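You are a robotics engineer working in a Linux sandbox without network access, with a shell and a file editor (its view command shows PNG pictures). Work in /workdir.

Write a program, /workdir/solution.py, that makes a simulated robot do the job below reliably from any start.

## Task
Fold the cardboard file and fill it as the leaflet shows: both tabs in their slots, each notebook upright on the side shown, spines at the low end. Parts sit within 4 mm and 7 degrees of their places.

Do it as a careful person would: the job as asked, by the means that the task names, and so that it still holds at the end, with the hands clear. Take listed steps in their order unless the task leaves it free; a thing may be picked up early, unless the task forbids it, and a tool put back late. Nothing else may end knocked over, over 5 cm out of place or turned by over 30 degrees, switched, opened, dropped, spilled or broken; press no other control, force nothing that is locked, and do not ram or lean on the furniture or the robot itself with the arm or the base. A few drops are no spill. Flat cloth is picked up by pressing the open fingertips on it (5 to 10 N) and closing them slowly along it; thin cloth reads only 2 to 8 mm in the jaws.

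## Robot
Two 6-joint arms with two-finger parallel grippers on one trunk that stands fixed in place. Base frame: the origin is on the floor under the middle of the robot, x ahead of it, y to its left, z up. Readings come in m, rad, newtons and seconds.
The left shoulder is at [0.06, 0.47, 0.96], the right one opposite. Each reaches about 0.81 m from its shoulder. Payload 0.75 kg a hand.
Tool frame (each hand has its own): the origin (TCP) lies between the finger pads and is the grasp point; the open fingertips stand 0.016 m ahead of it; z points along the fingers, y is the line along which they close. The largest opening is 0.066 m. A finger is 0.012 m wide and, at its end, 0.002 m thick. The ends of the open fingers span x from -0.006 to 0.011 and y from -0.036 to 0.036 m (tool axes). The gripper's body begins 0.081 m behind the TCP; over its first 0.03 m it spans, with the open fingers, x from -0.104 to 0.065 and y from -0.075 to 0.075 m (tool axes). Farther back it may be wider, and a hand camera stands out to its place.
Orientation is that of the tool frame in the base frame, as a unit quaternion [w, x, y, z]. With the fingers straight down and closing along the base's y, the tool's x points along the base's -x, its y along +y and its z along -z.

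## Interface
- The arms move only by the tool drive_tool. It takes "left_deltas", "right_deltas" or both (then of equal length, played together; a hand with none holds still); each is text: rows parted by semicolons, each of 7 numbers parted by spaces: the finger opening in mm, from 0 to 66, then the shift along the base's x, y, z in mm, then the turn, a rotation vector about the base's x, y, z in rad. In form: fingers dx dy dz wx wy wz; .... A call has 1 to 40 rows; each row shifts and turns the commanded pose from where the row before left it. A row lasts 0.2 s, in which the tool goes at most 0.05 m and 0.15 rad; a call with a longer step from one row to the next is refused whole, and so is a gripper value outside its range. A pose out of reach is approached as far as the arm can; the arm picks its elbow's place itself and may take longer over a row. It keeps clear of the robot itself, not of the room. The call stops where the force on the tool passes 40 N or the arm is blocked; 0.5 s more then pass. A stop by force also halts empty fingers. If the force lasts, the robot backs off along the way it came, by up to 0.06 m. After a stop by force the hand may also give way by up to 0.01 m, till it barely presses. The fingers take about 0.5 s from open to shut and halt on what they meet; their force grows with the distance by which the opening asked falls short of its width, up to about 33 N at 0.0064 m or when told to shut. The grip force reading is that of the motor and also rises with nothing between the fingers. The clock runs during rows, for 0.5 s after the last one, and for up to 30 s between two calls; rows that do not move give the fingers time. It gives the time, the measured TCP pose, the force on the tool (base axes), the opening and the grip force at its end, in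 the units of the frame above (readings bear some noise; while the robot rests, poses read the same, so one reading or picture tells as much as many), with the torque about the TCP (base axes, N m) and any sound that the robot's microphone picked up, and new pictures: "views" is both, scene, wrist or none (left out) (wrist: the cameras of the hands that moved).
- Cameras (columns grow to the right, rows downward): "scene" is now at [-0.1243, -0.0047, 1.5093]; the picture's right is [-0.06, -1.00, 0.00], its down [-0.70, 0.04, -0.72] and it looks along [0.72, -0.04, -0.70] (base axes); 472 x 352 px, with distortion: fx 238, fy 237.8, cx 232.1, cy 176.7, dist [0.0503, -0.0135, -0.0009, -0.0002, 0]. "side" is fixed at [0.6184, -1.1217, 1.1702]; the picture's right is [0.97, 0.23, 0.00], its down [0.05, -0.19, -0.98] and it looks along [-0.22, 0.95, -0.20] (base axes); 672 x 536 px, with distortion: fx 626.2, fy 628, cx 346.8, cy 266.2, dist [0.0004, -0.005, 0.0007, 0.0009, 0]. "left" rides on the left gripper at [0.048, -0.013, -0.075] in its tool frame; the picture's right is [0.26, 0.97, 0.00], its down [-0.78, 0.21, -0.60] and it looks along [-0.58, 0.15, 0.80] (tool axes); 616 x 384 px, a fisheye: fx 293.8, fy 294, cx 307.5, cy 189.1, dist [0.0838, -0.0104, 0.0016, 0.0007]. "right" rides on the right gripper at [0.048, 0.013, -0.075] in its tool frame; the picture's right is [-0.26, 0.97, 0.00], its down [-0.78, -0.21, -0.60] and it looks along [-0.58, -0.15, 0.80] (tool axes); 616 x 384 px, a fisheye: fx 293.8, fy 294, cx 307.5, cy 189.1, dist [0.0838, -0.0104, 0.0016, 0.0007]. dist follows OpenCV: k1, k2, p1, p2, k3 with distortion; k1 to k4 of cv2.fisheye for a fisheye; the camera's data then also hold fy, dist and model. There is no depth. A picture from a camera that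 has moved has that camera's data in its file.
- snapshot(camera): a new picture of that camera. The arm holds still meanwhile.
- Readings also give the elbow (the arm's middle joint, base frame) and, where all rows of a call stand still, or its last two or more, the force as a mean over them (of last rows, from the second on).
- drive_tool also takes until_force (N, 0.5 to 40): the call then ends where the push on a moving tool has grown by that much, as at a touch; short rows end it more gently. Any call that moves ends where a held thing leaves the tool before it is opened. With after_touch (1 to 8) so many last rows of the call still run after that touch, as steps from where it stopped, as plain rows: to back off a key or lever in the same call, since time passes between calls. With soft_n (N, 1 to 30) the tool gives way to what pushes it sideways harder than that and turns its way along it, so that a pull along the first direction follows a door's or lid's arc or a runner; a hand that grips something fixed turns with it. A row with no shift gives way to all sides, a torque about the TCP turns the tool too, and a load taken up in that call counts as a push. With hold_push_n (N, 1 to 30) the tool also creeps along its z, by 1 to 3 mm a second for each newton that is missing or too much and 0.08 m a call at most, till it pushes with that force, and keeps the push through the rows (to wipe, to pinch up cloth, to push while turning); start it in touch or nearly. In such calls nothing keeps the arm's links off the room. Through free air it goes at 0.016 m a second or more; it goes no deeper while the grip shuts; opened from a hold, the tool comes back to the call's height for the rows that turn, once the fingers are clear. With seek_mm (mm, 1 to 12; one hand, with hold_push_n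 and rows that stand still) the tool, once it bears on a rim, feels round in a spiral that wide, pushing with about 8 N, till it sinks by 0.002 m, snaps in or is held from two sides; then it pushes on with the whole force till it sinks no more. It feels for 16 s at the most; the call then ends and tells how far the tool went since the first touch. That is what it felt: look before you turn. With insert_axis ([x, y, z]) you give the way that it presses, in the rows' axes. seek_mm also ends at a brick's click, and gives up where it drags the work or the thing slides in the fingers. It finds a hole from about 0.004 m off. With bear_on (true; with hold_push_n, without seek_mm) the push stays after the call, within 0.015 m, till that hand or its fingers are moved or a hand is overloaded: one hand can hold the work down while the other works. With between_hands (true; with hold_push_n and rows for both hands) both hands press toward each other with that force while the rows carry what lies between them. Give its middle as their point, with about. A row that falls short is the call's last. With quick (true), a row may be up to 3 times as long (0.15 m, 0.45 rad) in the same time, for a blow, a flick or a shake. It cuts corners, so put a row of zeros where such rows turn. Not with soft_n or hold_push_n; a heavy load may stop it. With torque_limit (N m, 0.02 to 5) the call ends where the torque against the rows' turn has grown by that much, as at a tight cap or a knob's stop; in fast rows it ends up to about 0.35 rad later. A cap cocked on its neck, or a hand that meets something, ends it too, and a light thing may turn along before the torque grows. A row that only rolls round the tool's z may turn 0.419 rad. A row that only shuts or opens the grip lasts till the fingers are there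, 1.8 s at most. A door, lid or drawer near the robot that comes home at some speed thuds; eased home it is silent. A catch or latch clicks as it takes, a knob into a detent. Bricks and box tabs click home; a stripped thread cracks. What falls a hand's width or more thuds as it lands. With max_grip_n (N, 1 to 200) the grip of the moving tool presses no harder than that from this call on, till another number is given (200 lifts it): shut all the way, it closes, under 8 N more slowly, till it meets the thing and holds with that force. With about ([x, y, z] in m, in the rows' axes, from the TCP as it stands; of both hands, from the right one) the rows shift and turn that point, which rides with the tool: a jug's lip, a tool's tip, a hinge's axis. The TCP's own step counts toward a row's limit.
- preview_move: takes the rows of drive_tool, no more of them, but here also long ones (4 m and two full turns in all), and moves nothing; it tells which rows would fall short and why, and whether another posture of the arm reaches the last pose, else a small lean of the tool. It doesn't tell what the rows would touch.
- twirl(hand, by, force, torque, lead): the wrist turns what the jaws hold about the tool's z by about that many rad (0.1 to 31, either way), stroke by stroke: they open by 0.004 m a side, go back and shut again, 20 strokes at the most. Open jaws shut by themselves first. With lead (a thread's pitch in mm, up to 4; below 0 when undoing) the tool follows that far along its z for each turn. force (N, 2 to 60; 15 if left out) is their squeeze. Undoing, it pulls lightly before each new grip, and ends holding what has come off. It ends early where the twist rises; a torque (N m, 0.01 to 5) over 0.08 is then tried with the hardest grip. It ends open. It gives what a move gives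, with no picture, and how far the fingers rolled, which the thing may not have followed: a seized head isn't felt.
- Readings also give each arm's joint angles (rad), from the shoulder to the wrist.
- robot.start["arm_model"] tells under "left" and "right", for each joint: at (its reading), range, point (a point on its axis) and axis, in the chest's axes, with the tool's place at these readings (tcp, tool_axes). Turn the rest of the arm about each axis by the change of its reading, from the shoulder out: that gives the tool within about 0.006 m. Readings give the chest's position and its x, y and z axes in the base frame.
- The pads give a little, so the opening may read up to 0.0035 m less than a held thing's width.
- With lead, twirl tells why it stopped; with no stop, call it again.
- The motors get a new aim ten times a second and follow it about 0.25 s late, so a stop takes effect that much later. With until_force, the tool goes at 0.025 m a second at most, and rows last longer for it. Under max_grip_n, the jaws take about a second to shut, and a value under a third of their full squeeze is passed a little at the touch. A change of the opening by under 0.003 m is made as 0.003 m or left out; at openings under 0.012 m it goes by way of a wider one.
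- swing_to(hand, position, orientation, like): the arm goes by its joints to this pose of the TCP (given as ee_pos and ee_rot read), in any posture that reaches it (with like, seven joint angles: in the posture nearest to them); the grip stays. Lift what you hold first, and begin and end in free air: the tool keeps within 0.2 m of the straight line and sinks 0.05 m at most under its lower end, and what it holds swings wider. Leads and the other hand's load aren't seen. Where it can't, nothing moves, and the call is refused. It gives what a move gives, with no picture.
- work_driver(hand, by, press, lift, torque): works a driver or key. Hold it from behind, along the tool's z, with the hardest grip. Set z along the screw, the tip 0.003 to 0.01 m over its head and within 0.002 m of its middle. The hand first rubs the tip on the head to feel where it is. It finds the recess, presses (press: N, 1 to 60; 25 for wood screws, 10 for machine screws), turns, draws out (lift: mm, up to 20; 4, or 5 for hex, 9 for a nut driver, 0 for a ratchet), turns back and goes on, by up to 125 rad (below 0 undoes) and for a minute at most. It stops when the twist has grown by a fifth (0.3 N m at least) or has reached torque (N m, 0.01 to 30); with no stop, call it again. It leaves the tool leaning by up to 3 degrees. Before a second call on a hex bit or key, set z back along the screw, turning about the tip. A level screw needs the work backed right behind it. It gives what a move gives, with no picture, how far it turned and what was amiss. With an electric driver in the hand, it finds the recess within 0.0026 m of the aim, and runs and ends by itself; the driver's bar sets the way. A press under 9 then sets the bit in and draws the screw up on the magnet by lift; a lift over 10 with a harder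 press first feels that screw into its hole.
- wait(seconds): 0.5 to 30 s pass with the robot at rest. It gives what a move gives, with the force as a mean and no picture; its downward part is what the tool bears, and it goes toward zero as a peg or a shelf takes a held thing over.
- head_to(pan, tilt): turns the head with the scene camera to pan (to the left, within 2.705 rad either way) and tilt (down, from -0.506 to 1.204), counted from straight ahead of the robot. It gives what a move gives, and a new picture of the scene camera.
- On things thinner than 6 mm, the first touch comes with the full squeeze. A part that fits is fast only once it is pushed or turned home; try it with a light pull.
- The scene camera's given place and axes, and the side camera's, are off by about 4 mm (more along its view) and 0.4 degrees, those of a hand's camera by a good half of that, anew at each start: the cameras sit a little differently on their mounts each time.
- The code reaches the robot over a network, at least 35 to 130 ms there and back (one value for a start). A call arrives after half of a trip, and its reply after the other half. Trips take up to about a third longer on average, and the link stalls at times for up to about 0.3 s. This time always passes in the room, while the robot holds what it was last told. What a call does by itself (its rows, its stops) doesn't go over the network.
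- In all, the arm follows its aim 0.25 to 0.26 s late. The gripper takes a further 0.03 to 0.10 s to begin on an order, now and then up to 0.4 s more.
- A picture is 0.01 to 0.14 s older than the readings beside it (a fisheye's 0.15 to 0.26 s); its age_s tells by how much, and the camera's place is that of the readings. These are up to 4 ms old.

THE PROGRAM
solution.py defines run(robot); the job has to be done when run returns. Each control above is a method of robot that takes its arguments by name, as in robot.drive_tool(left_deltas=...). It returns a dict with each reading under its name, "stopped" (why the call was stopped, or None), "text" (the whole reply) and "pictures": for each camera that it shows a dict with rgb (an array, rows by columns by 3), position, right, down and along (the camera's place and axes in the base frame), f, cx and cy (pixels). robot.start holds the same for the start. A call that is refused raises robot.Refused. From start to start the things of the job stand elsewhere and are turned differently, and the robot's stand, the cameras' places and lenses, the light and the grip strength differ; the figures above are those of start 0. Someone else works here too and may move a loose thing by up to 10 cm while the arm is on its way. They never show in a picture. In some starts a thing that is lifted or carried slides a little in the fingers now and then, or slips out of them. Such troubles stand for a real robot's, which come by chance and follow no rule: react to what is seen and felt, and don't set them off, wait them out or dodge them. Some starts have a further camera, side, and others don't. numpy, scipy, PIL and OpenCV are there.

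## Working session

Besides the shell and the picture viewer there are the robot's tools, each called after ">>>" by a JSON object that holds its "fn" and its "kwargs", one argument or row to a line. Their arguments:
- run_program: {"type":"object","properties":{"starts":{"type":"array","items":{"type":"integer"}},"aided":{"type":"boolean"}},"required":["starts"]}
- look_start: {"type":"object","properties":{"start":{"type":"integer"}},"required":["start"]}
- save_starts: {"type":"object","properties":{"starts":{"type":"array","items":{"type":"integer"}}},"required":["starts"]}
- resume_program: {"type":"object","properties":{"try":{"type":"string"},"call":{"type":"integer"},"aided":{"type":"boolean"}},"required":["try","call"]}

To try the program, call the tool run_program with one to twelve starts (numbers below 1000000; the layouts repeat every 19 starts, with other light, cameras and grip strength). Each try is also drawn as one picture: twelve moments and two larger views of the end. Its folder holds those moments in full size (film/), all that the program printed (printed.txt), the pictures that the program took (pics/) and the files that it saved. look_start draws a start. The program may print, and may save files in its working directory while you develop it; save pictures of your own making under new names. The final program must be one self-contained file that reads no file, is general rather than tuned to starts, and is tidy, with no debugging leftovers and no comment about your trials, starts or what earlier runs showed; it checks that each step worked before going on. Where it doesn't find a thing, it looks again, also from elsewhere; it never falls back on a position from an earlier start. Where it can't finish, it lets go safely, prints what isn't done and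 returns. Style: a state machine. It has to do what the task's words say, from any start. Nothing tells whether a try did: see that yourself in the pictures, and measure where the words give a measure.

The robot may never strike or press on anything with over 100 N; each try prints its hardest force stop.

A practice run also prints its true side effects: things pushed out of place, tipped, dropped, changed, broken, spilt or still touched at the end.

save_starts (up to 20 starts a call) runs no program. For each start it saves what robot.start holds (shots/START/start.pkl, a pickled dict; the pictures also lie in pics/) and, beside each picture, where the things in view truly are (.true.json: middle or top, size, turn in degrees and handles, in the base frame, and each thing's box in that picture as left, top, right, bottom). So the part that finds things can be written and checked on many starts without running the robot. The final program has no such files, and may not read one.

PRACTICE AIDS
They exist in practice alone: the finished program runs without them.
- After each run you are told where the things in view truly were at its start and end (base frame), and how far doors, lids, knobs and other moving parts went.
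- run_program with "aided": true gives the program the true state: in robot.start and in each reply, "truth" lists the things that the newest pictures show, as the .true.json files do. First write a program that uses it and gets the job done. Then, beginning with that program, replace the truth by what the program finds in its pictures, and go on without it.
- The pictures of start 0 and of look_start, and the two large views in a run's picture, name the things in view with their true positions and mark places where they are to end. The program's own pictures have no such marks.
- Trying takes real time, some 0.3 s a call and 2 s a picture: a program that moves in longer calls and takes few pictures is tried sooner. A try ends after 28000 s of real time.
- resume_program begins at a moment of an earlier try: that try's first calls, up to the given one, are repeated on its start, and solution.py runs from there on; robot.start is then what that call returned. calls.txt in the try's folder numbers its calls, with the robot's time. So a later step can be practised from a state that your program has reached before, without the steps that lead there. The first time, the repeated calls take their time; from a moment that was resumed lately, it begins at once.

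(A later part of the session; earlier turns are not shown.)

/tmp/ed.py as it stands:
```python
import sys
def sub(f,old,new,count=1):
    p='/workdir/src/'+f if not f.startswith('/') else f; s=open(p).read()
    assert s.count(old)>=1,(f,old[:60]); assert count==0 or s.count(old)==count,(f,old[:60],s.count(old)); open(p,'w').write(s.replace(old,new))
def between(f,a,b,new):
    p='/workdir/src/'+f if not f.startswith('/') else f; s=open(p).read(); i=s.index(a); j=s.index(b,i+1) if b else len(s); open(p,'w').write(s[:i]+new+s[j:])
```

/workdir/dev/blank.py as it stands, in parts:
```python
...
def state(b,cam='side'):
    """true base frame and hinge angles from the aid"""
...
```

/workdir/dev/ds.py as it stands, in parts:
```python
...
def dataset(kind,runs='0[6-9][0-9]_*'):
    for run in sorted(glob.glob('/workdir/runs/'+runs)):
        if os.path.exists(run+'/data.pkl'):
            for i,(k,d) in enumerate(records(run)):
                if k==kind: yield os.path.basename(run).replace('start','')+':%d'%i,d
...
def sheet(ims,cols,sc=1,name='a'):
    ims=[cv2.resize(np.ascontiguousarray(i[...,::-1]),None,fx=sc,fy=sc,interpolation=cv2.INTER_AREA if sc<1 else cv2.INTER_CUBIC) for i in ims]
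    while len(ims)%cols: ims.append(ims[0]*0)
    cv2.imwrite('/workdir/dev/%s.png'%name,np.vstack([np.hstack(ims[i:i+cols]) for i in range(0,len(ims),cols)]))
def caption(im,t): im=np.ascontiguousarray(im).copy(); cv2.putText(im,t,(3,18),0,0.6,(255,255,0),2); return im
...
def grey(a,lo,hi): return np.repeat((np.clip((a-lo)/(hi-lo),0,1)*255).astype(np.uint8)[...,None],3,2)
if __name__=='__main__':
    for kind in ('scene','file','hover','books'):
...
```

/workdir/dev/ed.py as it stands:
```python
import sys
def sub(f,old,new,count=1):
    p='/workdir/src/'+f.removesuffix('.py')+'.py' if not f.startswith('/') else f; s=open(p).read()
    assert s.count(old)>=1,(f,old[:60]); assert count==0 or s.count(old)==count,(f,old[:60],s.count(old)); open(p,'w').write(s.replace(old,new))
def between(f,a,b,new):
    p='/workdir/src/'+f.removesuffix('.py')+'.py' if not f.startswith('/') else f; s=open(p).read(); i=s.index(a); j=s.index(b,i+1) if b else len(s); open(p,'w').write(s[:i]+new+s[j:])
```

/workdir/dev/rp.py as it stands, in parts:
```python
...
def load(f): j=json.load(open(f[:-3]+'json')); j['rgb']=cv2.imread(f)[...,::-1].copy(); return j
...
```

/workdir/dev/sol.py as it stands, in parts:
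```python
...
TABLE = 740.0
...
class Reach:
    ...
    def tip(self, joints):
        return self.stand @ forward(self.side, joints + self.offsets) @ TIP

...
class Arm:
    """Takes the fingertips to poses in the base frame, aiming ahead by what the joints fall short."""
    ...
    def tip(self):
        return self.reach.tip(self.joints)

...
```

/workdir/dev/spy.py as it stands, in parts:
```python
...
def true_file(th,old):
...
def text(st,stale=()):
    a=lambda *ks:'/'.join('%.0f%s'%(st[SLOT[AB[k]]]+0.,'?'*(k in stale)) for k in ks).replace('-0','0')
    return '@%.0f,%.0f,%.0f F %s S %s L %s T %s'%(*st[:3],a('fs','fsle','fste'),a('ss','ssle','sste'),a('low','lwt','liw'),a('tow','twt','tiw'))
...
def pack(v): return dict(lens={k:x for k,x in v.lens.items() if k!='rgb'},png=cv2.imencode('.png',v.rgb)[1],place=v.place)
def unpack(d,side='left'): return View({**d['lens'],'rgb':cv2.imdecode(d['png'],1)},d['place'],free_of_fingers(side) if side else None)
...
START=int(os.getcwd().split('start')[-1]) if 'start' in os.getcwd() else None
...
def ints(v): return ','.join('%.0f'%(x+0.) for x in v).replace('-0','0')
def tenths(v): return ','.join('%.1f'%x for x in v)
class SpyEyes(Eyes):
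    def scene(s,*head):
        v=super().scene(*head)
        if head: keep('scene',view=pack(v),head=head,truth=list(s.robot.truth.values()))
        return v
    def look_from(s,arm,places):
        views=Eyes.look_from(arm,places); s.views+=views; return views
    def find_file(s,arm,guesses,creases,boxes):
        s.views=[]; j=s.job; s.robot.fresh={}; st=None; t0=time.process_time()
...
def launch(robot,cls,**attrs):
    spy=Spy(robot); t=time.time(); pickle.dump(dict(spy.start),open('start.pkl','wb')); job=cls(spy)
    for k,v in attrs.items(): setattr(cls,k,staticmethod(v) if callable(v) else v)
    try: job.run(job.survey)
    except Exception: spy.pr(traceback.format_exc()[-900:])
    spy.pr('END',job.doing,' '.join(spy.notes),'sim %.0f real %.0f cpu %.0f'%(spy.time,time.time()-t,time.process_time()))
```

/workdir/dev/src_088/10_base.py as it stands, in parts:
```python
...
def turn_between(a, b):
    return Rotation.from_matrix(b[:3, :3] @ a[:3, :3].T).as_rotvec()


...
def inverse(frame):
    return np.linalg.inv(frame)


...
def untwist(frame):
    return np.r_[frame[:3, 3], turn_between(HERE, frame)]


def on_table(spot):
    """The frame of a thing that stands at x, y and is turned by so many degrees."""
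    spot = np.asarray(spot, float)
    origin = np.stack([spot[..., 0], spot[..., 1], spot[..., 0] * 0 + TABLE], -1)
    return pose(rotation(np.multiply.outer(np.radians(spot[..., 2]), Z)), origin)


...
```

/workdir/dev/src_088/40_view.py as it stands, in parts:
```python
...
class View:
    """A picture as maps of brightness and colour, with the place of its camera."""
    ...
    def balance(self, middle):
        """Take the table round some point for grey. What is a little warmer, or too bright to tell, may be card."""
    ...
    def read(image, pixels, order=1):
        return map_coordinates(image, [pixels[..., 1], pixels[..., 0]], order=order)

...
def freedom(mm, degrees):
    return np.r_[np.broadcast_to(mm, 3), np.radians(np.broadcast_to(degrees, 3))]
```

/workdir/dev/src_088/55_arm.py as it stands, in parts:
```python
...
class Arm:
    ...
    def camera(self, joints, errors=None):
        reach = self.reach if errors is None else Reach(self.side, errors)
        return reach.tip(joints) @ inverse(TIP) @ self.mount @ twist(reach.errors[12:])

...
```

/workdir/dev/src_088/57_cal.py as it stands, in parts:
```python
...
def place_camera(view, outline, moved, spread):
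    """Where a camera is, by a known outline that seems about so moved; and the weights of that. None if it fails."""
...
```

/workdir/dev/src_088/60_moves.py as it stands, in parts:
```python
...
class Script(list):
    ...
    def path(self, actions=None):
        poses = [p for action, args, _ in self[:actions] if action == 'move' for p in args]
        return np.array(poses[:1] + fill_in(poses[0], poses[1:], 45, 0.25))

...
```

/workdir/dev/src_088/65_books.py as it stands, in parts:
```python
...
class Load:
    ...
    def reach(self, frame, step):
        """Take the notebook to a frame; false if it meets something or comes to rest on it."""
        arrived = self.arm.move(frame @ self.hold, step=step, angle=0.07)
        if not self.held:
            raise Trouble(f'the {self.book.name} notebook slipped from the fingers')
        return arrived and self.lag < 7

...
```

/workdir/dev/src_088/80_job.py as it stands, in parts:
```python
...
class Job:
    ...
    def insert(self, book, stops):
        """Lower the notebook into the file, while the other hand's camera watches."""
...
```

View /workdir/dev/a.png

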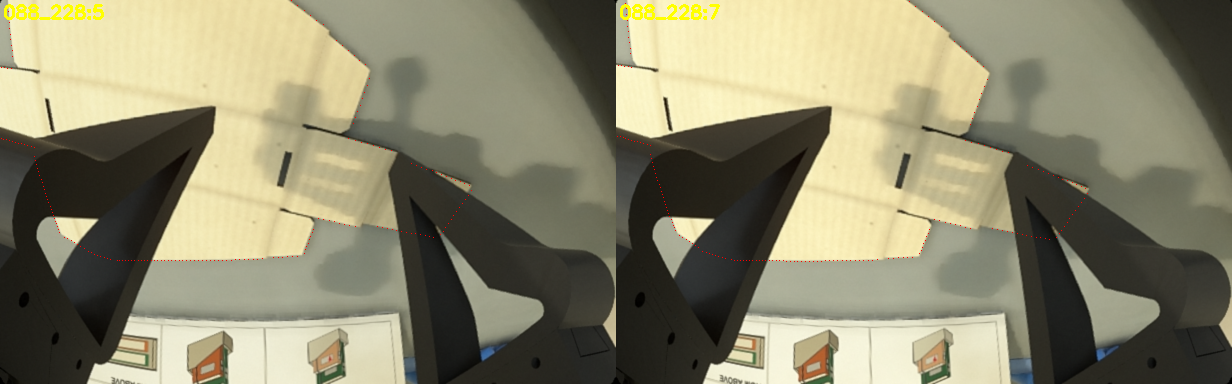

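```bash
cd /workdir; cat > dev/edit.py <<'EOF'
from ed import *
sub('/workdir/dev/spy.py','''class SpyEyes(Eyes):''','''_call=Arm.call; JOB=[None]; SHOOT=[]
def traced(arm,control,**kw):
    _call(arm,control,**kw); j=JOB[0]
    if j is not None and j.state is not None:
        r=arm.reply; d=dict(n=arm.robot.r._n,side=arm.side,control=control,doing=j.doing,state=j.state,target=arm.target,tip=arm.tip,goal=arm.goal,joints=arm.joints,opening=arm.opening,width=arm.width,force=arm.read('ft_force'),grip=arm.read('grasp_force'),push=arm.push,stopped=r['stopped'],rows=kw.get(arm.side+'_deltas','').count(';')+1,bias=arm.bias,errors=arm.reach.errors,fn=[f.name for f in traceback.extract_stack(limit=6)[:-1] if f.name not in('drive','play','perform')][-2:])
        if control!='swing_to' and any(j.doing.startswith(x) for x in SHOOT) and arm.tip[2,3]<TABLE+130:
            p=arm.robot.r.snapshot(camera=arm.side); d['view']=pack(View(p['pictures'][arm.side],arm.camera(arm.joints))); d['true']=true_file({t['name']:t for t in p.get('truth',[])},j.true)
        with open('trace.pkl','ab') as f: pickle.dump(d,f)
Arm.call=traced
class SpyEyes(Eyes):''')
sub('/workdir/dev/spy.py',"job=cls(spy)","job=JOB[0]=cls(spy)")
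EOF
python3 dev/edit.py; cat > dev/tr.py <<'EOF'
"""python3 dev/tr.py RUN_START a b [pic]: the trace of some calls, in the file's frame"""
from ds import *
def trace(run):
    with open('/workdir/runs/'+run.replace('_','_start')+'/trace.pkl','rb') as f:
        while True:
            try: yield pickle.load(f)
            except EOFError: return
if __name__=='__main__':
    ims=[]
    for d in trace(sys.argv[1]):
        if int(sys.argv[2])<=d['n']<=int(sys.argv[3]):
            F=inverse(on_table(d['state'][:3])); T,M=F@d['target'],F@d['tip']; e=untwist(inverse(T)@M)
            print(d['n'],d['side'][0],d['fn'][-1][:5],d['rows'],'T',ints(T[:3,3]),'miss',tenths((M-T)[:3,3]),'rot',tenths(np.degrees(e[3:])),'w%.0f/%.1f'%(d['opening'],d['width']),'F',ints(F[:3,:3]@d['force']),'STOP'*bool(d['stopped']),text(d['true'][0],d['true'][2])+' t%.0f'%d['true'][1] if 'true' in d else '')
            if 'view' in d and str(d['n']) in sys.argv[4:]: ims.append(caption(unpack(d['view'],d['side']).rgb,str(d['n'])))
    if ims: sheet(ims,min(3,len(ims)),0.8 if len(ims)>2 else 1)
EOF
cat > solution.py <<'EOF'
import sys; sys.path.insert(0,'/workdir/dev')
from spy import *
def run(robot):
    SHOOT.append('lift first low' if START==228 else 'fold second side')
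    launch(robot,Logged,MOST_TROUBLES=2,stop_at=lambda s,n:s.tries['lift the first low ear']>2 or s.tries['fold the second side']>2 or s.tries['fold the first tall ear'] or s.tries['fold the second tall ear'])
EOF
```

```text
(no output)
```

>>> {"fn": "run_program", "kwargs": {
  "starts": [228,230],
  "aided": true
}}

```text
start 228: the program ran to its end; ended at 571 s after 298 calls; force stops 0; side effects: none; picture: runs/089_start228/film.png
truly, at the start (base frame, m): cardboard file middle [0.372, 0.171, 0.741], turned -71.0 degrees; orange notebook middle [0.638, -0.188, 0.842], turned 75.0 degrees; green notebook middle [0.708, -0.207, 0.855], turned 75.0 degrees; cardboard file first side middle [0.298, 0.133, 0.741], turned to -0.0 degrees (shut 90.0, open 0.0); cardboard file first side tall ear middle [0.322, 0.04, 0.741], turned to 0.0 degrees (shut 90.0, open 0.0); cardboard file tall outer wall middle [0.423, 0.022, 0.741], turned to 0.0 degrees (shut 90.0, open 0.0); cardboard file second side middle [0.452, 0.187, 0.741], turned to -0.0 degrees (shut 90.0, open 0.0); cardboard file first side low ear middle [0.281, 0.253, 0.741], turned to 0.0 degrees (shut 90.0, open 0.0); cardboard file second side tall ear middle [0.492, 0.099, 0.741], turned to 0.0 degrees (shut 90.0, open 0.0); cardboard file tall wall top middle [0.444, -0.039, 0.741], turned to -0.0 degrees (shut 90.0, open 0.0); cardboard file low outer wall middle [0.33, 0.291, 0.741], turned to 0.0 degrees (shut 90.0, open 0.0); cardboard file second side low ear middle [0.392, 0.291, 0.741], turned to 0.0 degrees (shut 90.0, open 0.0); cardboard file low wall top middle [0.32, 0.321, 0.741], turned to -0.0 degrees (shut 90.0, open 0.0); cardboard file tall inner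 wall middle [0.465, -0.098, 0.741], turned to -0.0 degrees (shut 90.0, open 0.0); cardboard file low inner wall middle [0.309, 0.351, 0.741], turned to -0.0 degrees (shut 90.0, open 0.0); file leaflet middle [0.635, 0.355, 0.873], turned -46.0 degrees
truly, at the end (base frame, m): cardboard file middle [0.354, 0.352, 0.741], turned -90.0 degrees; orange notebook middle [0.638, -0.188, 0.842], turned 75.0 degrees; green notebook middle [0.708, -0.207, 0.855], turned 75.0 degrees; cardboard file first side tall ear middle [0.293, 0.244, 0.792], turned to 0.1 degrees (shut 90.0, open 0.0); cardboard file second side tall ear middle [0.411, 0.244, 0.794], turned to 0.2 degrees (shut 90.0, open 0.0); cardboard file tall outer wall middle [0.354, 0.194, 0.741], turned to -0.0 degrees (shut 90.0, open 0.0); cardboard file first side middle [0.298, 0.34, 0.785], turned to 60.1 degrees (shut 90.0, open 0.0); cardboard file tall wall top middle [0.354, 0.13, 0.742], turned to 0.1 degrees (shut 90.0, open 0.0); cardboard file second side middle [0.408, 0.34, 0.787], turned to 64.0 degrees (shut 90.0, open 0.0); cardboard file tall inner wall middle [0.353, 0.067, 0.742], turned to 0.1 degrees (shut 90.0, open 0.0); cardboard file first side low ear middle [0.313, 0.459, 0.767], turned to 15.3 degrees (shut 90.0, open 0.0); cardboard file second side low ear middle [0.394, 0.458, 0.768], turned to 17.9 degrees (shut 90.0, open 0.0); cardboard file low outer wall middle [0.355, 0.478, 0.742], turned to 0.8 degrees (shut 90.0, open 0.0); cardboard file low wall top middle [0.355, 0.511, 0.742], turned to 0.3 degrees (shut 90.0, open 0.0); file leaflet middle [0.635, 0.355, 0.873], turned -46.0 degrees; cardboard file low inner wall middle [0.355, 0.542, 0.743], turned to 0.2 degrees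 (shut 90.0, open 0.0)
truly, parts that move: cardboard file first side turns from 90 (shut) to 0 (open) degrees: -0 at the start, -0 to 122.3 on the way, 60.1 at the end; cardboard file first side tall ear turns from 90 (shut) to 0 (open) degrees: 0 at the start, 0 to 0.1 on the way, 0.1 at the end; cardboard file tall outer wall turns from 90 (shut) to 0 (open) degrees: 0 at the start, -0.8 to 2.5 on the way, -0 at the end; cardboard file second side turns from 90 (shut) to 0 (open) degrees: -0 at the start, -0 to 123.1 on the way, 64 at the end; cardboard file first side low ear turns from 90 (shut) to 0 (open) degrees: 0 at the start, 0 to 63.9 on the way, 15.3 at the end; cardboard file second side tall ear turns from 90 (shut) to 0 (open) degrees: 0 at the start, 0 to 0.2 on the way, 0.2 at the end; cardboard file tall wall top turns from 90 (shut) to 0 (open) degrees: -0 at the start, -0.1 to 0.1 on the way, 0.1 at the end; cardboard file low outer wall turns from 90 (shut) to 0 (open) degrees: 0 at the start, -3.3 to 1.1 on the way, 0.8 at the end

start 230: the program ran to its end; ended at 497 s after 269 calls; force stops 0; side effects: none; picture: runs/089_start230/film.png
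truly, at the start (base frame, m): cardboard file middle [0.435, 0.309, 0.741], turned -102.0 degrees; orange notebook middle [0.467, -0.107, 0.842], turned 20.0 degrees; green notebook middle [0.492, -0.174, 0.855], turned 20.0 degrees; blue plug middle [0.482, -0.579, 0.746], turned 0.0 degrees; cardboard file first side tall ear middle [0.325, 0.223, 0.741], turned to 0.0 degrees (shut 90.0, open 0.0); cardboard file tall outer wall middle [0.402, 0.155, 0.741], turned to 0.0 degrees (shut 90.0, open 0.0); green plug middle [0.58, -0.577, 0.746], turned 0.0 degrees; cardboard file first side middle [0.353, 0.315, 0.741], turned to -0.0 degrees (shut 90.0, open 0.0); cardboard file tall wall top middle [0.389, 0.092, 0.741], turned to -0.0 degrees (shut 90.0, open 0.0); cardboard file second side tall ear middle [0.501, 0.185, 0.741], turned to 0.0 degrees (shut 90.0, open 0.0); cardboard file second side middle [0.513, 0.281, 0.741], turned to -0.0 degrees (shut 90.0, open 0.0); green plug middle [0.632, -0.585, 0.746], turned 0.0 degrees; cardboard file tall inner wall middle [0.376, 0.031, 0.741], turned to -0.0 degrees (shut 90.0, open 0.0); cardboard file first side low ear middle [0.4, 0.426, 0.741], turned to 0.0 degrees (shut 90.0, open 0.0); cardboard file low outer wall middle [0.461, 0.433, 0.741], turned to 0.0 degrees (shut 90.0, open 0.0); cardboard file second side low ear middle [0.515, 0.402, 0.741], turned to 0.0 degrees (shut 90.0, open 0.0)
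truly, at the end (base frame, m): cardboard file middle [0.311, 0.369, 0.741], turned -101.0 degrees; orange notebook middle [0.467, -0.107, 0.842], turned 20.0 degrees; green notebook middle [0.492, -0.174, 0.855], turned 20.0 degrees; cardboard file second side middle [0.361, 0.347, 0.787], turned to 65.0 degrees (shut 90.0, open 0.0); cardboard file second side low ear middle [0.37, 0.466, 0.767], turned to 15.6 degrees (shut 90.0, open 0.0); cardboard file first side low ear middle [0.29, 0.481, 0.767], turned to 17.3 degrees (shut 90.0, open 0.0); cardboard file second side tall ear middle [0.346, 0.252, 0.794], turned to 0.0 degrees (shut 90.0, open 0.0); cardboard file first side middle [0.254, 0.367, 0.786], turned to 61.5 degrees (shut 90.0, open 0.0); cardboard file low outer wall middle [0.334, 0.493, 0.742], turned to 0.3 degrees (shut 90.0, open 0.0); cardboard file low wall top middle [0.34, 0.525, 0.742], turned to 1.3 degrees (shut 90.0, open 0.0); cardboard file low inner wall middle [0.346, 0.556, 0.743], turned to 0.6 degrees (shut 90.0, open 0.0); cardboard file first side tall ear middle [0.233, 0.274, 0.793], turned to 0.1 degrees (shut 90.0, open 0.0); cardboard file tall outer wall middle [0.282, 0.213, 0.741], turned to -0.0 degrees (shut 90.0, open 0.0); cardboard file tall wall top middle [0.27, 0.15, 0.742], turned to 0.1 degrees (shut 90.0, open 0.0); file leaflet middle [0.718, 0.215, 0.873], turned -90.0 degrees; blue plug middle [0.482, -0.579, 0.746], turned 0.0 degrees
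truly, parts that move: cardboard file first side tall ear turns from 90 (shut) to 0 (open) degrees: 0 at the start, 0 to 0.2 on the way, 0.1 at the end; cardboard file tall outer wall turns from 90 (shut) to 0 (open) degrees: 0 at the start, -1 to 1 on the way, -0 at the end; cardboard file first side turns from 90 (shut) to 0 (open) degrees: -0 at the start, -0 to 121.3 on the way, 61.5 at the end; cardboard file tall wall top turns from 90 (shut) to 0 (open) degrees: -0 at the start, -0.2 to 0.1 on the way, 0.1 at the end; cardboard file second side tall ear turns from 90 (shut) to 0 (open) degrees: 0 at the start, 0 to 0 on the way, 0 at the end; cardboard file second side turns from 90 (shut) to 0 (open) degrees: -0 at the start, -0 to 123.3 on the way, 65 at the end; cardboard file tall inner wall turns from 90 (shut) to 0 (open) degrees: -0 at the start, -0.2 to 0.1 on the way, 0.1 at the end; cardboard file first side low ear turns from 90 (shut) to 0 (open) degrees: 0 at the start, 0 to 63 on the way, 17.3 at the end
```

```bash
cd /workdir; for s in 228 230; do echo == $s; cut -c1-130 runs/089_start$s/out.txt; done; python3 dev/tr.py 089_228 52 95; python3 dev/tr.py 089_230 230 270
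```

```text
== 228
  48 begin                        @377,177,-71 F 0/0/0 S 0/0/0 L 0/0/0 T 0/0/0? 
  78 lift first low ear:0(0.48)   @377,177,-71 F 0/32/0 S 0/0/0 L 0/0/0 T 0/0/0 
  96 slide l 480,120,-30          @483,121,-29 F 0/32/0 S 0/0/0 L 1/0/-1 T 0/0/0? 
 124 lift first side:1(0.41)      @491,113,-30 F 24/32/0 S 1/0/0 L 0/0/0 T 0/0/0 v4 
 142 lift second low ear:0(0.25)  @491,112,-29 F 24/32/0 S 0/34/0 L 0/0/0 T 0/0/0? 
 166 lift second side:7(0.29)     @502,110,-30 F 24/32/0 S 20/34/0 L 1/0/0 T 0/0/0 
 184 slide l 420,140,-30          @421,141,-30 F 24/32/0 S 20/34/0 L 0/0/0 T 0/0/0 
 208 raise first side:4(0.27)     @419,141,-29 F 47/32/0 S 20/34/0 L 0/0/0 T 0/0/0 
 231 fold first side:4(0.35)      @420,141,-29 F 64/15/0 S 19/34/0 L 0/1/0 T 0/0/0 
 254 raise second side:4(0.21)    @415,140,-31 F 61/15/0 S 49/34/0 L 0/1/0 T 0/0/0 
 279 fold second side:0(0.34)     @416,136,-32 F 60/15/0 S 64/18/0 L 0/1/0 T 0/0/0 
 298 slide l 360,360,-90          @360,358,-90 F 60/15/0 S 64/18/0 L 1/0/0 T 0/0/0 
END (look)  sim 567 real 681 cpu 162
== 230
  48 begin                        @444,319,-102 F 0/0/0 S 0/0/0 L 0/0/0 T 0/0/0? 
  66 lift first low ear:0(0.61)   @442,310,-100 F 0/29/0 S 0/0/0 L 0/0/0 T 0/0/0? 
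  91 lift first side:0(0.37)      @439,304,-101 F 22/29/0 S 1/0/0 L 0/0/0 T 0/0/0 
 110 lift second low ear:0(0.57)  @436,295,-101 F 22/29/0 S 0/30/0 L 0/0/0 T 0/0/0 
 134 lift second side:4(0.27)     @435,289,-103 F 22/29/0 S 19/30/0 L 0/0/0 T 0/0/0? 
 158 raise first side:6(0.31)     @443,287,-102 F 50/29/0 S 19/30/0 L 0/0/0 T 0/0/0 !ss+5 
 182 fold first side:0(0.41)      @445,287,-102 F 64/17/0 S 19/30/0 L 0/1/0 T 0/0/0 
 202 slide l 320,380,-100         @320,378,-100 F 63/17/0 S 19/30/0 L 0/0/1 T 0/0/0 
 225 raise second side:0(0.40)    @321,377,-100 F 63/17/0 S 51/30/0 L 0/0/1 T 0/0/0 slip
 269 fold second side:0(0.49)     @320,378,-100 F 62/17/0 S 65/16/0 L 0/1/1 T 0/0/0 v3 
END (look)  sim 493 real 587 cpu 136
53 l grip 1 T -93,-58,71 miss -1.0,0.0,-1.2 rot -0.1,-0.1,0.2 w64/65.9 F 6,3,-2  @377,177,-71 F 0/0/0 S 0/0/0 L 0/0/0 T 0/0/0 t0
55 l move 1 T -93,-58,71 miss -1.1,-0.0,-1.2 rot -0.1,-0.1,0.2 w64/65.9 F 5,3,-3  @377,177,-71 F 0/0/0 S 0/0/0 L 0/0/0 T 0/0/0 t0
57 l move 3 T -96,-58,13 miss -0.1,-0.5,-0.2 rot 0.1,0.0,0.1 w64/65.9 F 2,1,2  @377,177,-71 F 0/0/0 S 0/0/0 L 0/0/0 T 0/0/0 t0
59 l move 3 T -96,-58,1 miss -1.2,-0.5,-0.3 rot -0.0,-0.0,0.0 w64/65.9 F 0,1,8  @377,177,-71 F 0/0/0 S 0/0/0 L 0/0/0 T 0/0/0 t0
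61 l press 4 T -96,-58,1 miss -1.5,-0.2,-0.3 rot 0.0,0.1,0.1 w64/65.8 F 0,-1,25  @377,177,-71 F 0/0/0 S 0/0/0 L 0/0/0 T 0/0/0 t0
63 l grip 1 T -96,-58,1 miss -1.2,-0.4,-0.5 rot 0.1,0.1,-0.1 w0/53.9 F 0,-1,20  @375,180,-71 F 0/0/0 S 0/0/0 L 0/0/0 T 0/0/0 t0
65 l move 12 T -85,-58,14 miss -4.7,-0.2,-0.1 rot -0.7,0.2,-0.0 w0/45.0 F -11,-4,26  @376,180,-71 F 0/64/0 S 0/0/0 L 0/0/0 T 0/0/0 t0
67 l pause 1 T -85,-58,14 miss -4.8,-0.2,-0.0 rot -1.0,0.0,-0.1 w0/44.3 F -9,-2,24  @376,180,-71 F 0/64/0 S 0/0/0 L 0/0/0 T 0/0/0 t0
69 l move 1 T -85,-58,19 miss -1.9,0.1,-0.1 rot -0.5,-0.1,0.3 w52/52.3 F 1,1,-4  @377,177,-71 F 0/32/0 S 0/0/0 L 0/0/0 T 0/0/0 t0
71 l move 4 T -85,-58,84 miss -0.4,-1.5,-0.9 rot -0.2,0.2,0.6 w52/52.3 F -1,0,-4  @377,177,-71 F 0/32/0 S 0/0/0 L 0/0/0 T 0/0/0 t0
73 l grip 1 T -85,-58,84 miss 0.2,-1.1,0.3 rot -0.1,0.1,0.4 w66/65.9 F -1,0,-4  @377,177,-71 F 0/32/0 S 0/0/0 L 0/0/0 T 0/0/0 t0
75 l swing 1 T -80,-112,177 miss 0.4,0.1,-1.4 rot -0.1,0.3,-0.1 w66/65.9 F 6,3,0  
76 l grip 1 T -80,-112,177 miss 0.0,0.0,-1.6 rot -0.1,0.2,-0.0 w66/65.9 F 6,1,0  
77 l swing 1 T -101,55,236 miss -0.3,-0.2,1.2 rot -0.0,-0.2,0.3 w66/65.9 F -4,-7,-1  
78 l grip 1 T -101,55,236 miss -0.1,0.1,1.4 rot 0.1,-0.2,0.3 w66/65.9 F -4,-8,-2  
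80 l swing 1 T -188,0,60 miss -0.8,0.0,-1.4 rot 0.2,0.3,0.3 w66/65.9 F 5,4,-3  
81 l grip 1 T -188,0,60 miss -0.9,0.1,-1.2 rot 0.0,0.2,0.4 w66/65.9 F 3,4,-3  
82 l grip 1 T -188,0,60 miss -1.0,-0.0,-1.2 rot -0.0,0.2,0.5 w66/65.9 F 4,5,-3  
83 l move 1 T -188,0,60 miss -1.1,-0.2,-1.2 rot 0.0,0.2,0.5 w66/65.9 F 3,3,-2  
84 l move 3 T -188,0,12 miss -1.2,0.3,0.7 rot -0.2,0.3,0.2 w66/65.9 F 1,1,4  
85 l move 3 T -188,0,0 miss -0.8,-0.6,-0.4 rot -0.0,0.2,0.7 w66/65.9 F 1,1,3  
86 l press 4 T -188,0,0 miss -0.7,-0.4,-0.8 rot -0.1,0.1,0.7 w66/65.9 F 0,2,17  
87 l grip 1 T -188,0,0 miss -1.1,-1.9,-0.9 rot 0.1,0.2,0.6 w0/53.9 F 0,-1,19  
88 l press 4 T -188,0,0 miss -1.0,-1.9,-0.9 rot 0.1,0.2,0.6 w0/53.9 F -2,-3,10  
89 l move 18 T -54,-45,0 miss 1.5,0.2,0.2 rot 0.2,-0.1,-0.0 w0/53.9 F -6,-2,2  
90 l grip 1 T -54,-45,0 miss 1.9,-0.0,0.0 rot 0.4,-0.1,0.0 w66/65.9 F 0,0,0  
91 l move 3 T -54,-45,60 miss 0.4,-0.7,-1.1 rot 0.1,0.4,-0.3 w66/65.9 F -1,0,-4  
92 l grip 1 T -54,-45,60 miss 0.6,-0.8,-0.7 rot 0.1,0.4,-0.3 w66/65.9 F -1,0,-5  
93 l swing 1 T 110,-102,178 miss 0.3,-0.3,1.2 rot 0.3,-0.2,-0.2 w66/65.9 F -13,2,1  
94 l grip 1 T 110,-102,178 miss 1.0,-0.3,2.1 rot -0.0,-0.0,-0.1 w66/65.9 F -5,0,1  
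95 l swing 1 T -28,101,254 miss 1.3,0.1,-2.3 rot 0.2,-0.1,0.1 w66/65.9 F 7,4,1  
231 l grip 1 T -82,73,91 miss -0.3,-0.8,-0.9 rot -0.1,-0.2,0.2 w31/30.7 F 0,0,3  @321,377,-100 F 63/17/0 S 51/30/0 L 0/0/1 T 0/0/0? t0
233 l move 1 T -82,73,91 miss -0.3,-0.9,-1.1 rot -0.1,-0.2,0.2 w31/30.7 F 1,0,3  @321,377,-100 F 63/17/0 S 51/30/0 L 0/0/1 T 0/0/0? t0
235 l move 3 T -82,73,31 miss -0.1,1.1,1.3 rot 0.1,0.1,0.5 w31/30.7 F 4,-6,3  @321,377,-100 F 63/17/0 S 50/30/0 L 0/0/1 T 0/0/0 t0
237 l move 4 T -82,45,31 miss 0.9,-1.3,-1.4 rot -0.6,-0.1,-0.0 w31/30.7 F -3,8,-5  @321,377,-100 F 63/17/0 S 49/30/0 L 0/0/1 T 0/0/0 t0
239 l move 3 T -82,54,26 miss 1.3,0.1,1.7 rot -0.0,0.2,0.0 w9/9.4 F 2,-8,3  @315,377,-98 F 63/17/0 S 47/27/0 L 0/0/1 T 0/0/0 t4
241 l grip 1 T -82,54,26 miss 1.4,-1.1,3.7 rot -0.7,0.5,-0.9 w0/5.8 F 3,-8,9  @316,377,-99 F 62/17/0 S 47/21/0 L 1/0/1 T 0/0/0 t0
243 l move 4 T -82,47,32 miss 1.7,-0.1,2.9 rot -0.2,0.3,-0.5 w0/2.9 F 0,7,2  @316,377,-99 F 62/17/0 S 57/12/0 L 1/0/1 T 0/0/0 t0
245 l grip 1 T -82,47,32 miss 1.6,-0.3,3.1 rot -0.4,0.2,-1.1 w12/12.5 F 0,0,0  @315,378,-99 F 62/17/0 S 52/22/0 L 1/0/1 T 0/0/0 t0
247 l move 1 T -82,45,33 miss -0.4,-1.8,-1.5 rot -0.3,-0.3,0.0 w12/12.5 F -2,7,-4  @314,378,-98 F 62/17/0 S 51/22/0 L 1/0/1 T 0/0/0 t0
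249 l grip 1 T -82,45,33 miss -0.5,-1.6,0.7 rot -0.2,-0.2,-0.3 w0/1.9 F -1,4,0  @314,380,-100 F 62/17/0 S 60/10/0 L 1/0/1 T -1/0/0 t0
251 l move 13 T -82,12,30 miss 0.7,-0.2,3.0 rot 0.1,0.2,-0.2 w0/1.9 F -2,1,6  @321,377,-101 F 62/17/0 S 123/4/0 L 0/1/1 T 0/0/0 t0
253 l pause 1 T -82,12,30 miss 0.8,-0.3,2.7 rot 0.4,0.3,-0.1 w0/1.9 F -3,0,6  @321,377,-100 F 62/17/0 S 123/3/0 L 0/1/1 T 0/0/0 t0
255 l move 13 T -82,44,33 miss 0.0,1.1,2.5 rot 0.1,-0.0,0.2 w0/1.8 F 3,-5,4  @320,378,-100 F 62/17/0 S 68/8/0 L 0/1/1 T 0/0/0 t0
257 l grip 1 T -82,44,33 miss 0.1,1.2,2.4 rot 0.0,-0.0,0.2 w26/25.8 F 1,-1,1  @320,378,-100 F 62/17/0 S 65/16/0 L 0/1/1 T 0/0/0 t0
259 l move 5 T -117,60,107 miss -0.4,-0.2,-2.6 rot -0.6,-0.0,-0.3 w26/25.8 F 1,-2,-4  @320,378,-100 F 62/17/0 S 65/16/0 L 0/1/1 T 0/0/0? t0
261 l grip 1 T -117,60,107 miss -0.3,-0.0,-1.8 rot -0.6,-0.0,-0.2 w66/65.8 F 0,-2,0  @320,378,-100 F 62/17/0 S 65/16/0 L 0/1/1 T 0/0/0? t0
263 l swing 1 T -129,62,297 miss -0.1,0.4,-1.9 rot -0.5,0.3,-0.0 w66/65.8 F 1,-1,-4  
264 l swing 1 T 102,-79,283 miss 0.5,0.6,-1.1 rot 0.2,0.3,0.1 w66/65.8 F 8,3,1  
265 l grip 1 T 102,-79,283 miss 0.7,0.4,-1.1 rot 0.1,0.4,0.3 w66/65.8 F 6,2,1  
266 l swing 1 T 96,-168,249 miss -0.8,-0.5,1.3 rot 0.1,0.1,0.0 w66/65.8 F 1,0,2  
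267 l grip 1 T 96,-168,249 miss -1.2,-0.9,0.9 rot 0.3,0.2,-0.1 w66/65.8 F 0,1,2  
268 l swing 1 T -51,91,225 miss -0.3,0.9,-0.4 rot -0.1,0.1,0.1 w66/65.8 F 3,-7,0  
269 l grip 1 T -51,91,225 miss -0.5,1.6,0.2 rot 0.1,0.1,0.0 w66/65.8 F 3,-6,-1  
```

```bash
cd /workdir; cat > dev/x.py <<'EOF'
from ds import *
for run in ('088_start228','089_start228'):
  for t,d in list(dataset('hover',run))[:1+5*(run<'089')]:
    v=unpack(d['view'],d['side']).balance(d['state'][:2]); P=inverse(on_table(d['state'][:3]))@v.place
    seen=place_camera(v,partial(contour,d['state']),HERE,freedom(30,5)); Q=inverse(on_table(d['state'][:3]))@seen[0]
    print(t,P[:3,3],np.degrees(turn_between(HERE,P)),'seen',Q[:3,3],np.degrees(untwist(inverse(P)@Q)[3:]))
EOF
python3 dev/x.py; cat runs/088_start228/calls.txt | sed -n 50,66p | tr '\n' ';'; ls runs/088_start228/film
```

```text
088_228:5 [ -86.  -103.6  162.4] [  22.8 -167.6  -55.1] seen [ -87.4 -103.3  163.3] [ 0.2 -0.1 -0. ]
088_228:7 [ -85.5 -103.4  162. ] [  23.7 -167.7  -54.8] seen [ -85.2 -103.7  162.9] [ 0. -0. -0.]
088_228:9 [ -86.5 -103.5  161.8] [  22.7 -167.8  -55.2] seen [ -87.9 -103.6  162.3] [ 0.1 -0.3 -0.1]
088_228:11 [ -86.4 -102.9  161.9] [  22.7 -167.8  -55. ] seen [ -88.5 -102.4  162. ] [ 0.2 -0.6  0. ]
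088_228:13 [ -84.1 -102.5  164. ] [  23.1 -168.1  -55.4] seen [ -84.8 -103.1  164.2] [ 0.  -0.3 -0.1]
088_228:15 [ -83.3 -101.6  164.1] [  23.3 -168.   -55.5] seen [ -84.  -101.5  164.7] [ 0.2 -0.2  0.1]
089_228:5 [ -86.4 -103.5  162.2] [  23.  -167.8  -55.1] seen [ -88.  -103.4  163.3] [ 0.2 -0.2 -0.1]
50 120.2 s drive_tool;51 121.0 s drive_tool;52 121.8 s drive_tool;53 122.9 s drive_tool;54 124.1 s drive_tool;55 125.5 s drive_tool;56 131.1 s drive_tool;57 134.0 s drive_tool;58 135.6 s wait;59 136.9 s drive_tool;60 138.3 s drive_tool;61 139.4 s drive_tool;62 143.4 s swing_to;63 144.2 s drive_tool;64 146.1 s swing_to;65 146.9 s drive_tool;66 153.2 s swing_to;00_0s.png
01_10s.png
02_50s.png
03_73s.png
04_96s.png
05_116s.png
06_146s.png
07_181s.png
08_221s.png
09_263s.png
10_319s.png
11_366s.png
```

```bash
cd /workdir; for r in 088_start228 089_start228 088_start230 088_start241 088_start232; do echo $r; awk '{t=$2; if (NR>48 && NR<(FILENAME~/088_start228/?135:72)) printf "%s%.1f ", substr($4,1,1), t-p; p=t}' runs/$r/calls.txt; echo; done; grep -n -B8 -A3 wait runs/088_start228/calls.txt | awk '{print $2}' | tr '\n' ' '
```

```text
088_start228
s3.5 d0.8 d0.8 d0.8 d1.1 d1.2 d1.4 d5.6 d2.9 w1.6 d1.3 d1.4 d1.1 s4.0 d0.8 s1.9 d0.8 s6.3 d0.8 s3.5 s3.3 d0.8 d0.8 d0.8 d1.2 d1.2 d1.3 d0.8 d3.0 w1.6 d0.8 d1.3 d1.2 s5.1 d0.7 s1.4 d0.8 s5.8 d0.8 s3.3 s3.1 d0.8 d0.8 d0.8 d1.2 d1.2 d1.3 d6.1 d3.1 w1.6 d1.3 d1.3 d1.2 s4.0 d0.8 s2.0 d0.7 s5.0 d0.7 s3.8 s3.5 d0.8 d0.8 d0.8 d1.2 d1.2 d1.3 d5.6 d3.1 w1.5 d1.3 d1.4 d1.2 s4.3 d0.7 s2.6 d0.7 s6.4 d0.8 s3.8 s3.3 d0.7 d0.8 d0.8 d1.4 d1.2 
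089_start228
s3.8 d0.8 s0.0 d0.9 s0.1 d0.8 s0.0 d1.3 s0.0 d1.2 s0.1 d1.4 s0.1 d5.6 s0.1 d3.1 s0.1 w1.6 s0.0 d1.4 s0.0 d1.4 s0.1 
088_start230
s3.1 d0.7 d0.8 d0.8 d1.1 d1.2 d1.3 d5.6 d3.2 w1.5 d1.3 d1.3 d1.4 s4.8 d0.8 s2.2 d0.8 s2.5 s5.6 s1.1 d0.7 d1.5 d0.8 
088_start241
s3.4 d0.8 d0.8 d0.8 d1.1 d1.4 d1.3 d5.6 d3.0 w1.5 d1.3 d1.4 d0.9 s3.7 d1.0 s1.6 d0.8 s2.4 s4.2 s1.4 d0.7 d1.6 d0.7 
088_start232
s4.5 d0.8 s6.1 d0.9 s2.4 s3.0 d0.8 d0.8 d0.7 d1.2 d1.2 d1.3 d5.6 d3.0 w1.5 d0.8 d1.3 d1.0 s3.9 d0.8 s1.3 d0.7 s6.3 
120.2 121.0 121.8 122.9 124.1 125.5 131.1 134.0 135.6 136.9 138.3 139.4  161.6 162.4 163.2 164.4 165.6 166.9 167.7 170.7 172.3 173.1 174.4 175.6  197.4 198.2 199.0 200.2 201.4 202.7 208.8 211.9 213.5 214.8 216.1 217.3  238.6 239.4 240.2 241.4 242.6 243.9 249.5 252.6 254.1 255.4 256.8 258.0  281.3 282.1 282.9 284.3 285.5 286.8 292.4 295.5 297.1 298.4 299.7 300.9  323.4 324.3 325.1 326.2 327.6 329.0 334.6 337.6 339.1 339.9 341.2 342.4 
```

View /workdir/runs/088_start228/film.png

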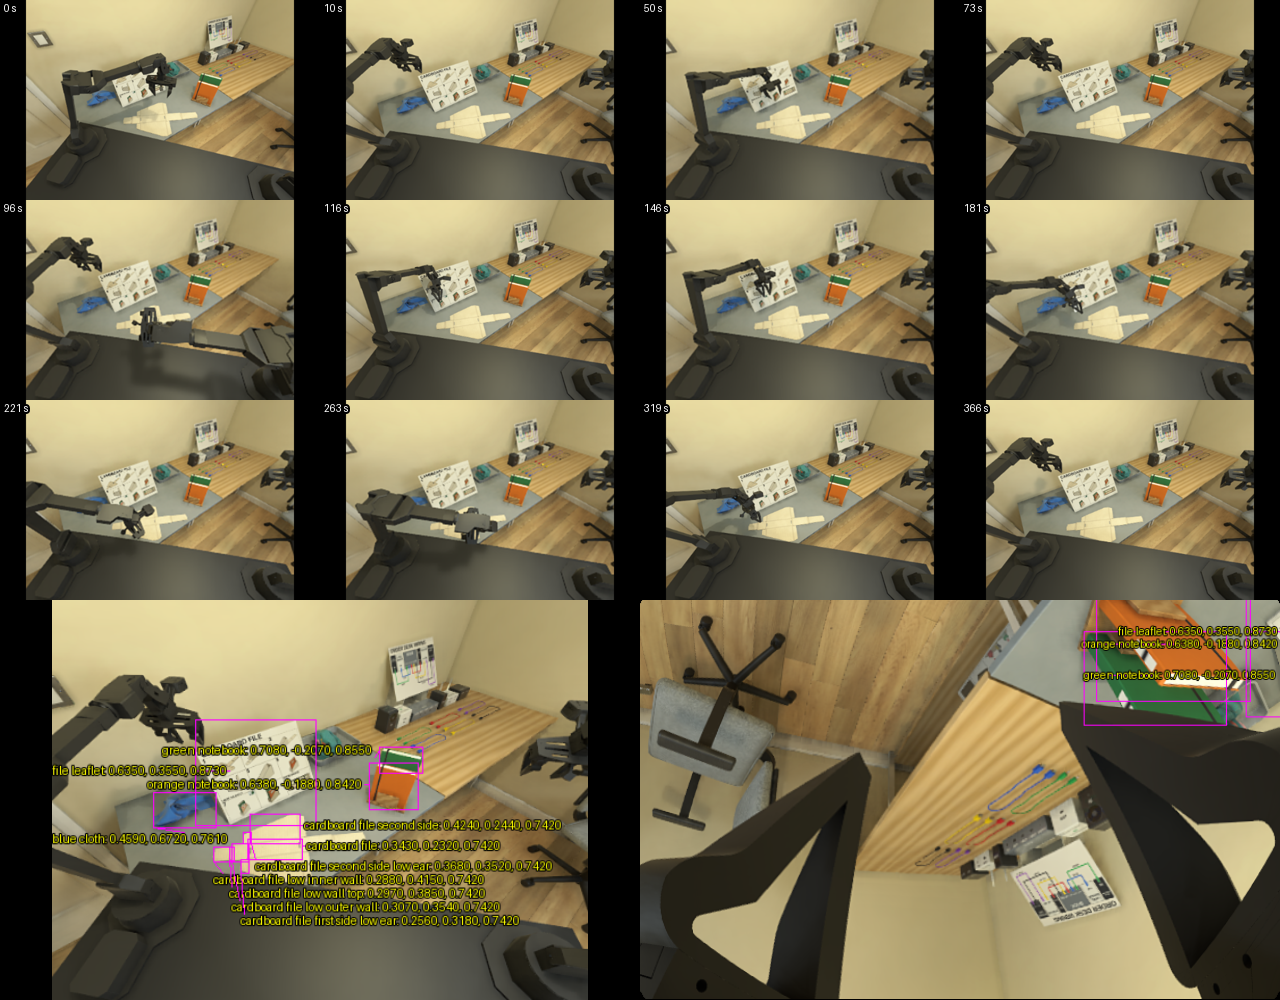

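```bash
cd /workdir; cat > dev/stat.py <<'EOF'
"""python3 dev/stat.py GLOB: for each step, first tries and repeats"""
import glob,re,sys,os
from collections import defaultdict
N=defaultdict(lambda:[0,[]])
for f in sorted(glob.glob('/workdir/runs/'+sys.argv[1]+'/out.txt')):
    c=defaultdict(int)
    for l in open(f):
        m=re.match(r'\s*\d+ ([a-z ]+):',l)
        if m: c[m[1]]+=1
    for k,n in c.items():
        N[k][0]+=1
        if n>1: N[k][1].append(f.split('/')[3].replace('start','')+'x%d'%n)
for k,(n,r) in N.items(): print('%-22s %3d'%(k,n),' '.join(r))
EOF
mv dev/stat.py dev/st.py; python3 dev/st.py '0[78][0-9]_*'
```

```text
lift first low ear      42 079_13x2 088_228x6
crease first low ear    20 077_13x2
lift first side         42 078_13x2 079_13x2
crease first tall ear   21 
lift second low ear     41 075_6x2
crease second low ear   18 074_6x2
lift second side        42 
crease second tall ear  21 
fold first side         42 070_9x5 078_4x3 079_13x4 079_17x2 079_2x2 079_4x4 080_13x3 080_17x2 080_2x2 080_4x2
fold second side        39 079_17x4 079_2x4 079_4x4 080_13x4 080_17x2 080_2x3 080_4x2 088_230x6
raise tall wall         35 070_17x4 070_5x3 072_12x2 079_17x2 079_2x3 079_4x4 080_2x3
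raise low wall          33 070_12x2 072_5x3
curl low wall           33 070_17x2 070_9x3 072_12x3 072_5x3 072_9x3
latch low wall          31 070_12x5 070_9x3 076_17x2 080_17x4 080_2x4 080_4x4
crease tall wall         3 
curl tall wall          25 070_17x5 070_5x5 072_12x3
latch tall wall         22 070_9x2 072_3x3 074_13x3 074_17x3 074_6x3 074_8x3 075_13x3 075_6x2 076_17x3
stand first side        14 071_17x2 075_13x4 075_17x4 075_2x4 075_6x4 077_17x2 077_2x2 077_6x2
stand second side       14 071_17x2 075_13x4 075_17x3 075_2x3 075_6x3 077_2x2 077_6x2 088_230x2
orange                  13 083_214x3 083_217x3 083_224x3 088_230x4 088_232x2
green                   12 083_213x3 083_217x3 088_232x3
fold first low ear      11 079_4x3
fold second low ear     11 079_17x2 079_4x2
fold first tall ear     14 
fold second tall ear    14 
raise first side         9 
raise second side        9 
```

```bash
cd /workdir; sed -n 86,97p src/60_moves.py; sed -n 113,215p src/60_moves.py; cat > solution.py <<'EOF'
import sys; sys.path.insert(0,'/workdir/dev')
from spy import *
def run(robot):
    launch(robot,Logged,MOST_TROUBLES=2,stop_at=lambda s,n:s.tries['lift the first low ear']>2 or s.state[4]>15)
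EOF
```

```text
    return hand((*point, CARD / 2), (*cs(heading), 0), Z)


def at_angle(state, name, hold):
    """Where a hold on a panel is, as a function of that panel's crease."""
    return lambda angle: panel_frame(name, altered(state, {name: angle})) @ hold


def sweep(where, start, end, n=5):
    return [where(angle) for angle in np.linspace(start, end, n)]


def scoop(state, name, edge, heading, slope, depth, nip, spare):
    """Slide one finger under a panel's edge and shut on it while raising it to the hand's slope."""
    rest = state[SLOT[name]]
    slope = max(slope, rest)
    tip = at_angle(state, name, face_hold(edge, heading))(slope)
    along, normal = tip[:3, 2], tip[:3, 1]
    inward = unit(np.cross(panel_frame(name, state)[:3, :3] @ PANELS[name].axis, Z))
    inward *= np.sign(inward @ along)

    def rim(angle):
        return at_angle(state, name, shift(*edge))(angle)[:3, 3]

    def under(angle, opening):
        return pose(tip[:3, :3], rim(angle) + deep * along + opening / 2 * normal)

    lowest = (FINGER_BACK @ tip[2, :3]).min()
    deep = np.clip((rim(rest)[2] + lowest - 2) / -along[2], 2, depth)
    angles = np.linspace(rest, slope, 5)
    wedge = deep * np.tan(np.radians(slope - angles)) + CARD
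    wide = np.clip(wedge[0] + spare, 24, 64)
    before = shift(*-(18 + deep * (along @ inward)) * inward) @ under(rest, wide)
    closing = np.linspace(wide, wedge[0], 4)[1:]
    script = Script(state, name).go(up(before, 60), opening=wide).go(before).go(under(rest, wide), step=8)
    script.go(*[under(rest, w) for w in closing], opening=closing, step=50).do('grip', 0, nip)
    script.go(*map(under, angles[1:], wedge[1:]), step=50)
    script.do('grip', 12).go(back(under(slope, 8), deep - depth), step=5).do('grip', 0, FULL)
    return script, face_hold(edge + depth * cs(heading), heading), slope


def let_go(script, tip, opening, distance):
    return script.do('grip', opening).go(back(tip, distance), up(back(tip, distance), 35))


def start_side(state, s, slope, skew, roll):
    """Roll a flat side up by its low ear, so that a finger fits under it afterwards."""
    side, ear = ('side', s), ('ear', s, LOW)
    script, hold, slope = scoop(state, ear, np.array([-EAR_TIP, 62 * s]), -skew * s, slope, 20, 12, 13)
    script.panel = side

    def at(ear_angle, side_angle):
        return panel_frame(ear, altered(state, {ear: ear_angle, side: side_angle})) @ hold

    end = at(46, 0.38 * roll)
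    script.go(at(50, 12), at(40, 25), at(38, roll), angle=0.07).do('pause', 0.5).go(at(38, 0.6 * roll), end)
    return let_go(script, end, 22, 45)


def raise_side(state, s, x, skew, slope):
    name = 'side', s
    script, hold, slope = scoop(state, name, np.array([x, s * side_top(x)]), (skew - 90) * s, slope, 36, 22, 22)
    at = at_angle(state, name, hold)
    script.go(*sweep(at, slope, 102, 6)).do('pause', 0.5).go(*sweep(at, 102, 54))
    return let_go(script, at(54), 24, 60)


def fold_side(state, s, skew, slope):
    """Fold a side well past upright, or it springs out of the walls later.

    The fingers lie across the low ear's crease and keep it flat, so that it does not meet the floor.
    """
    name = 'side', s
    script, hold, slope = scoop(state, name, np.array([-93 - skew / 6, 87 * s]), (skew - 90) * s, slope, 28, 22, 22)
    at = at_angle(state, name, hold)
    script.go(*sweep(at, slope, 124, 7)).do('pause', 0.5).go(*sweep(at, 124, 68))
    return let_go(script, at(68), 26, 55)


def fold_ear(state, s, e, skew):
    """Grip an ear from above and turn it in."""
    name, top = ('ear', s, e), 142 if e == TALL else 79
    heading = -s * (90 + e * skew)
    at = at_angle(state, name, face_hold((e * (116 - skew / 4), s * (top - 20)), heading))
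    start = at(state[SLOT[name]])
    script = Script(state, name).go(back(start, 65), opening=24).go(start, step=10).do('grip', 0, FULL)
    script.go(*sweep(at, state[SLOT[name]], 122, 8)).do('pause', 0.5).go(*sweep(at, 122, 68))
    return script.do('grip', 14).go(back(at(68), 65))


def take_side(state, s, x, skew, panel='floor', depth=25):
    """Grip a raised side by its faces."""
    at = at_angle(state, ('side', s), face_hold((x, s * (side_top(x) - depth)), (skew - 90) * s))
    rest = at(state[SLOT['side', s]])
    return Script(state, panel).go(back(rest, depth + 47), opening=36).go(rest, step=12).do('grip', 0, FULL), at, rest


def fold_outer_wall(state, e, s, x, skew, slide):
    """Stand the file on its end: the table folds the strip that lies on it."""
    script, _, rest = take_side(state, s, x, skew * e)
    t = np.linspace(0, 1, 7)
    lift, angle = (15, 96) if e == TALL else (9, 103)
    way = np.outer(t, -e * slide * X) + np.outer(np.minimum(2 * t, (2 + t) / 3), lift * Z)
    script.carried = pose(origin=way) @ hinge((e * WALL_X[e][0], 0, 0), e * Y, angle * t)
    tipped = script.carried @ rest
    strip = [along_strip(-e, strip_angles(state, -e), d) for d in np.linspace(-40, WALL_X[-e][3] - WALL_X[-e][2], 4)]
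    script.aloft = tipped, carry(script.carried, [(-e * x, 0, z) for x, z in strip])
    script.go(*tipped).do('pause', 1).go(*tipped[::-1])
    return script.do('grip', 36).go(back(rest, 72))


def along_strip(e, angles, distance):
    """How far out and how high a point of the inner wall is."""
    x = WALL_X[e]
    lengths = (x[1] - x[0], x[2] - x[1], distance)
```

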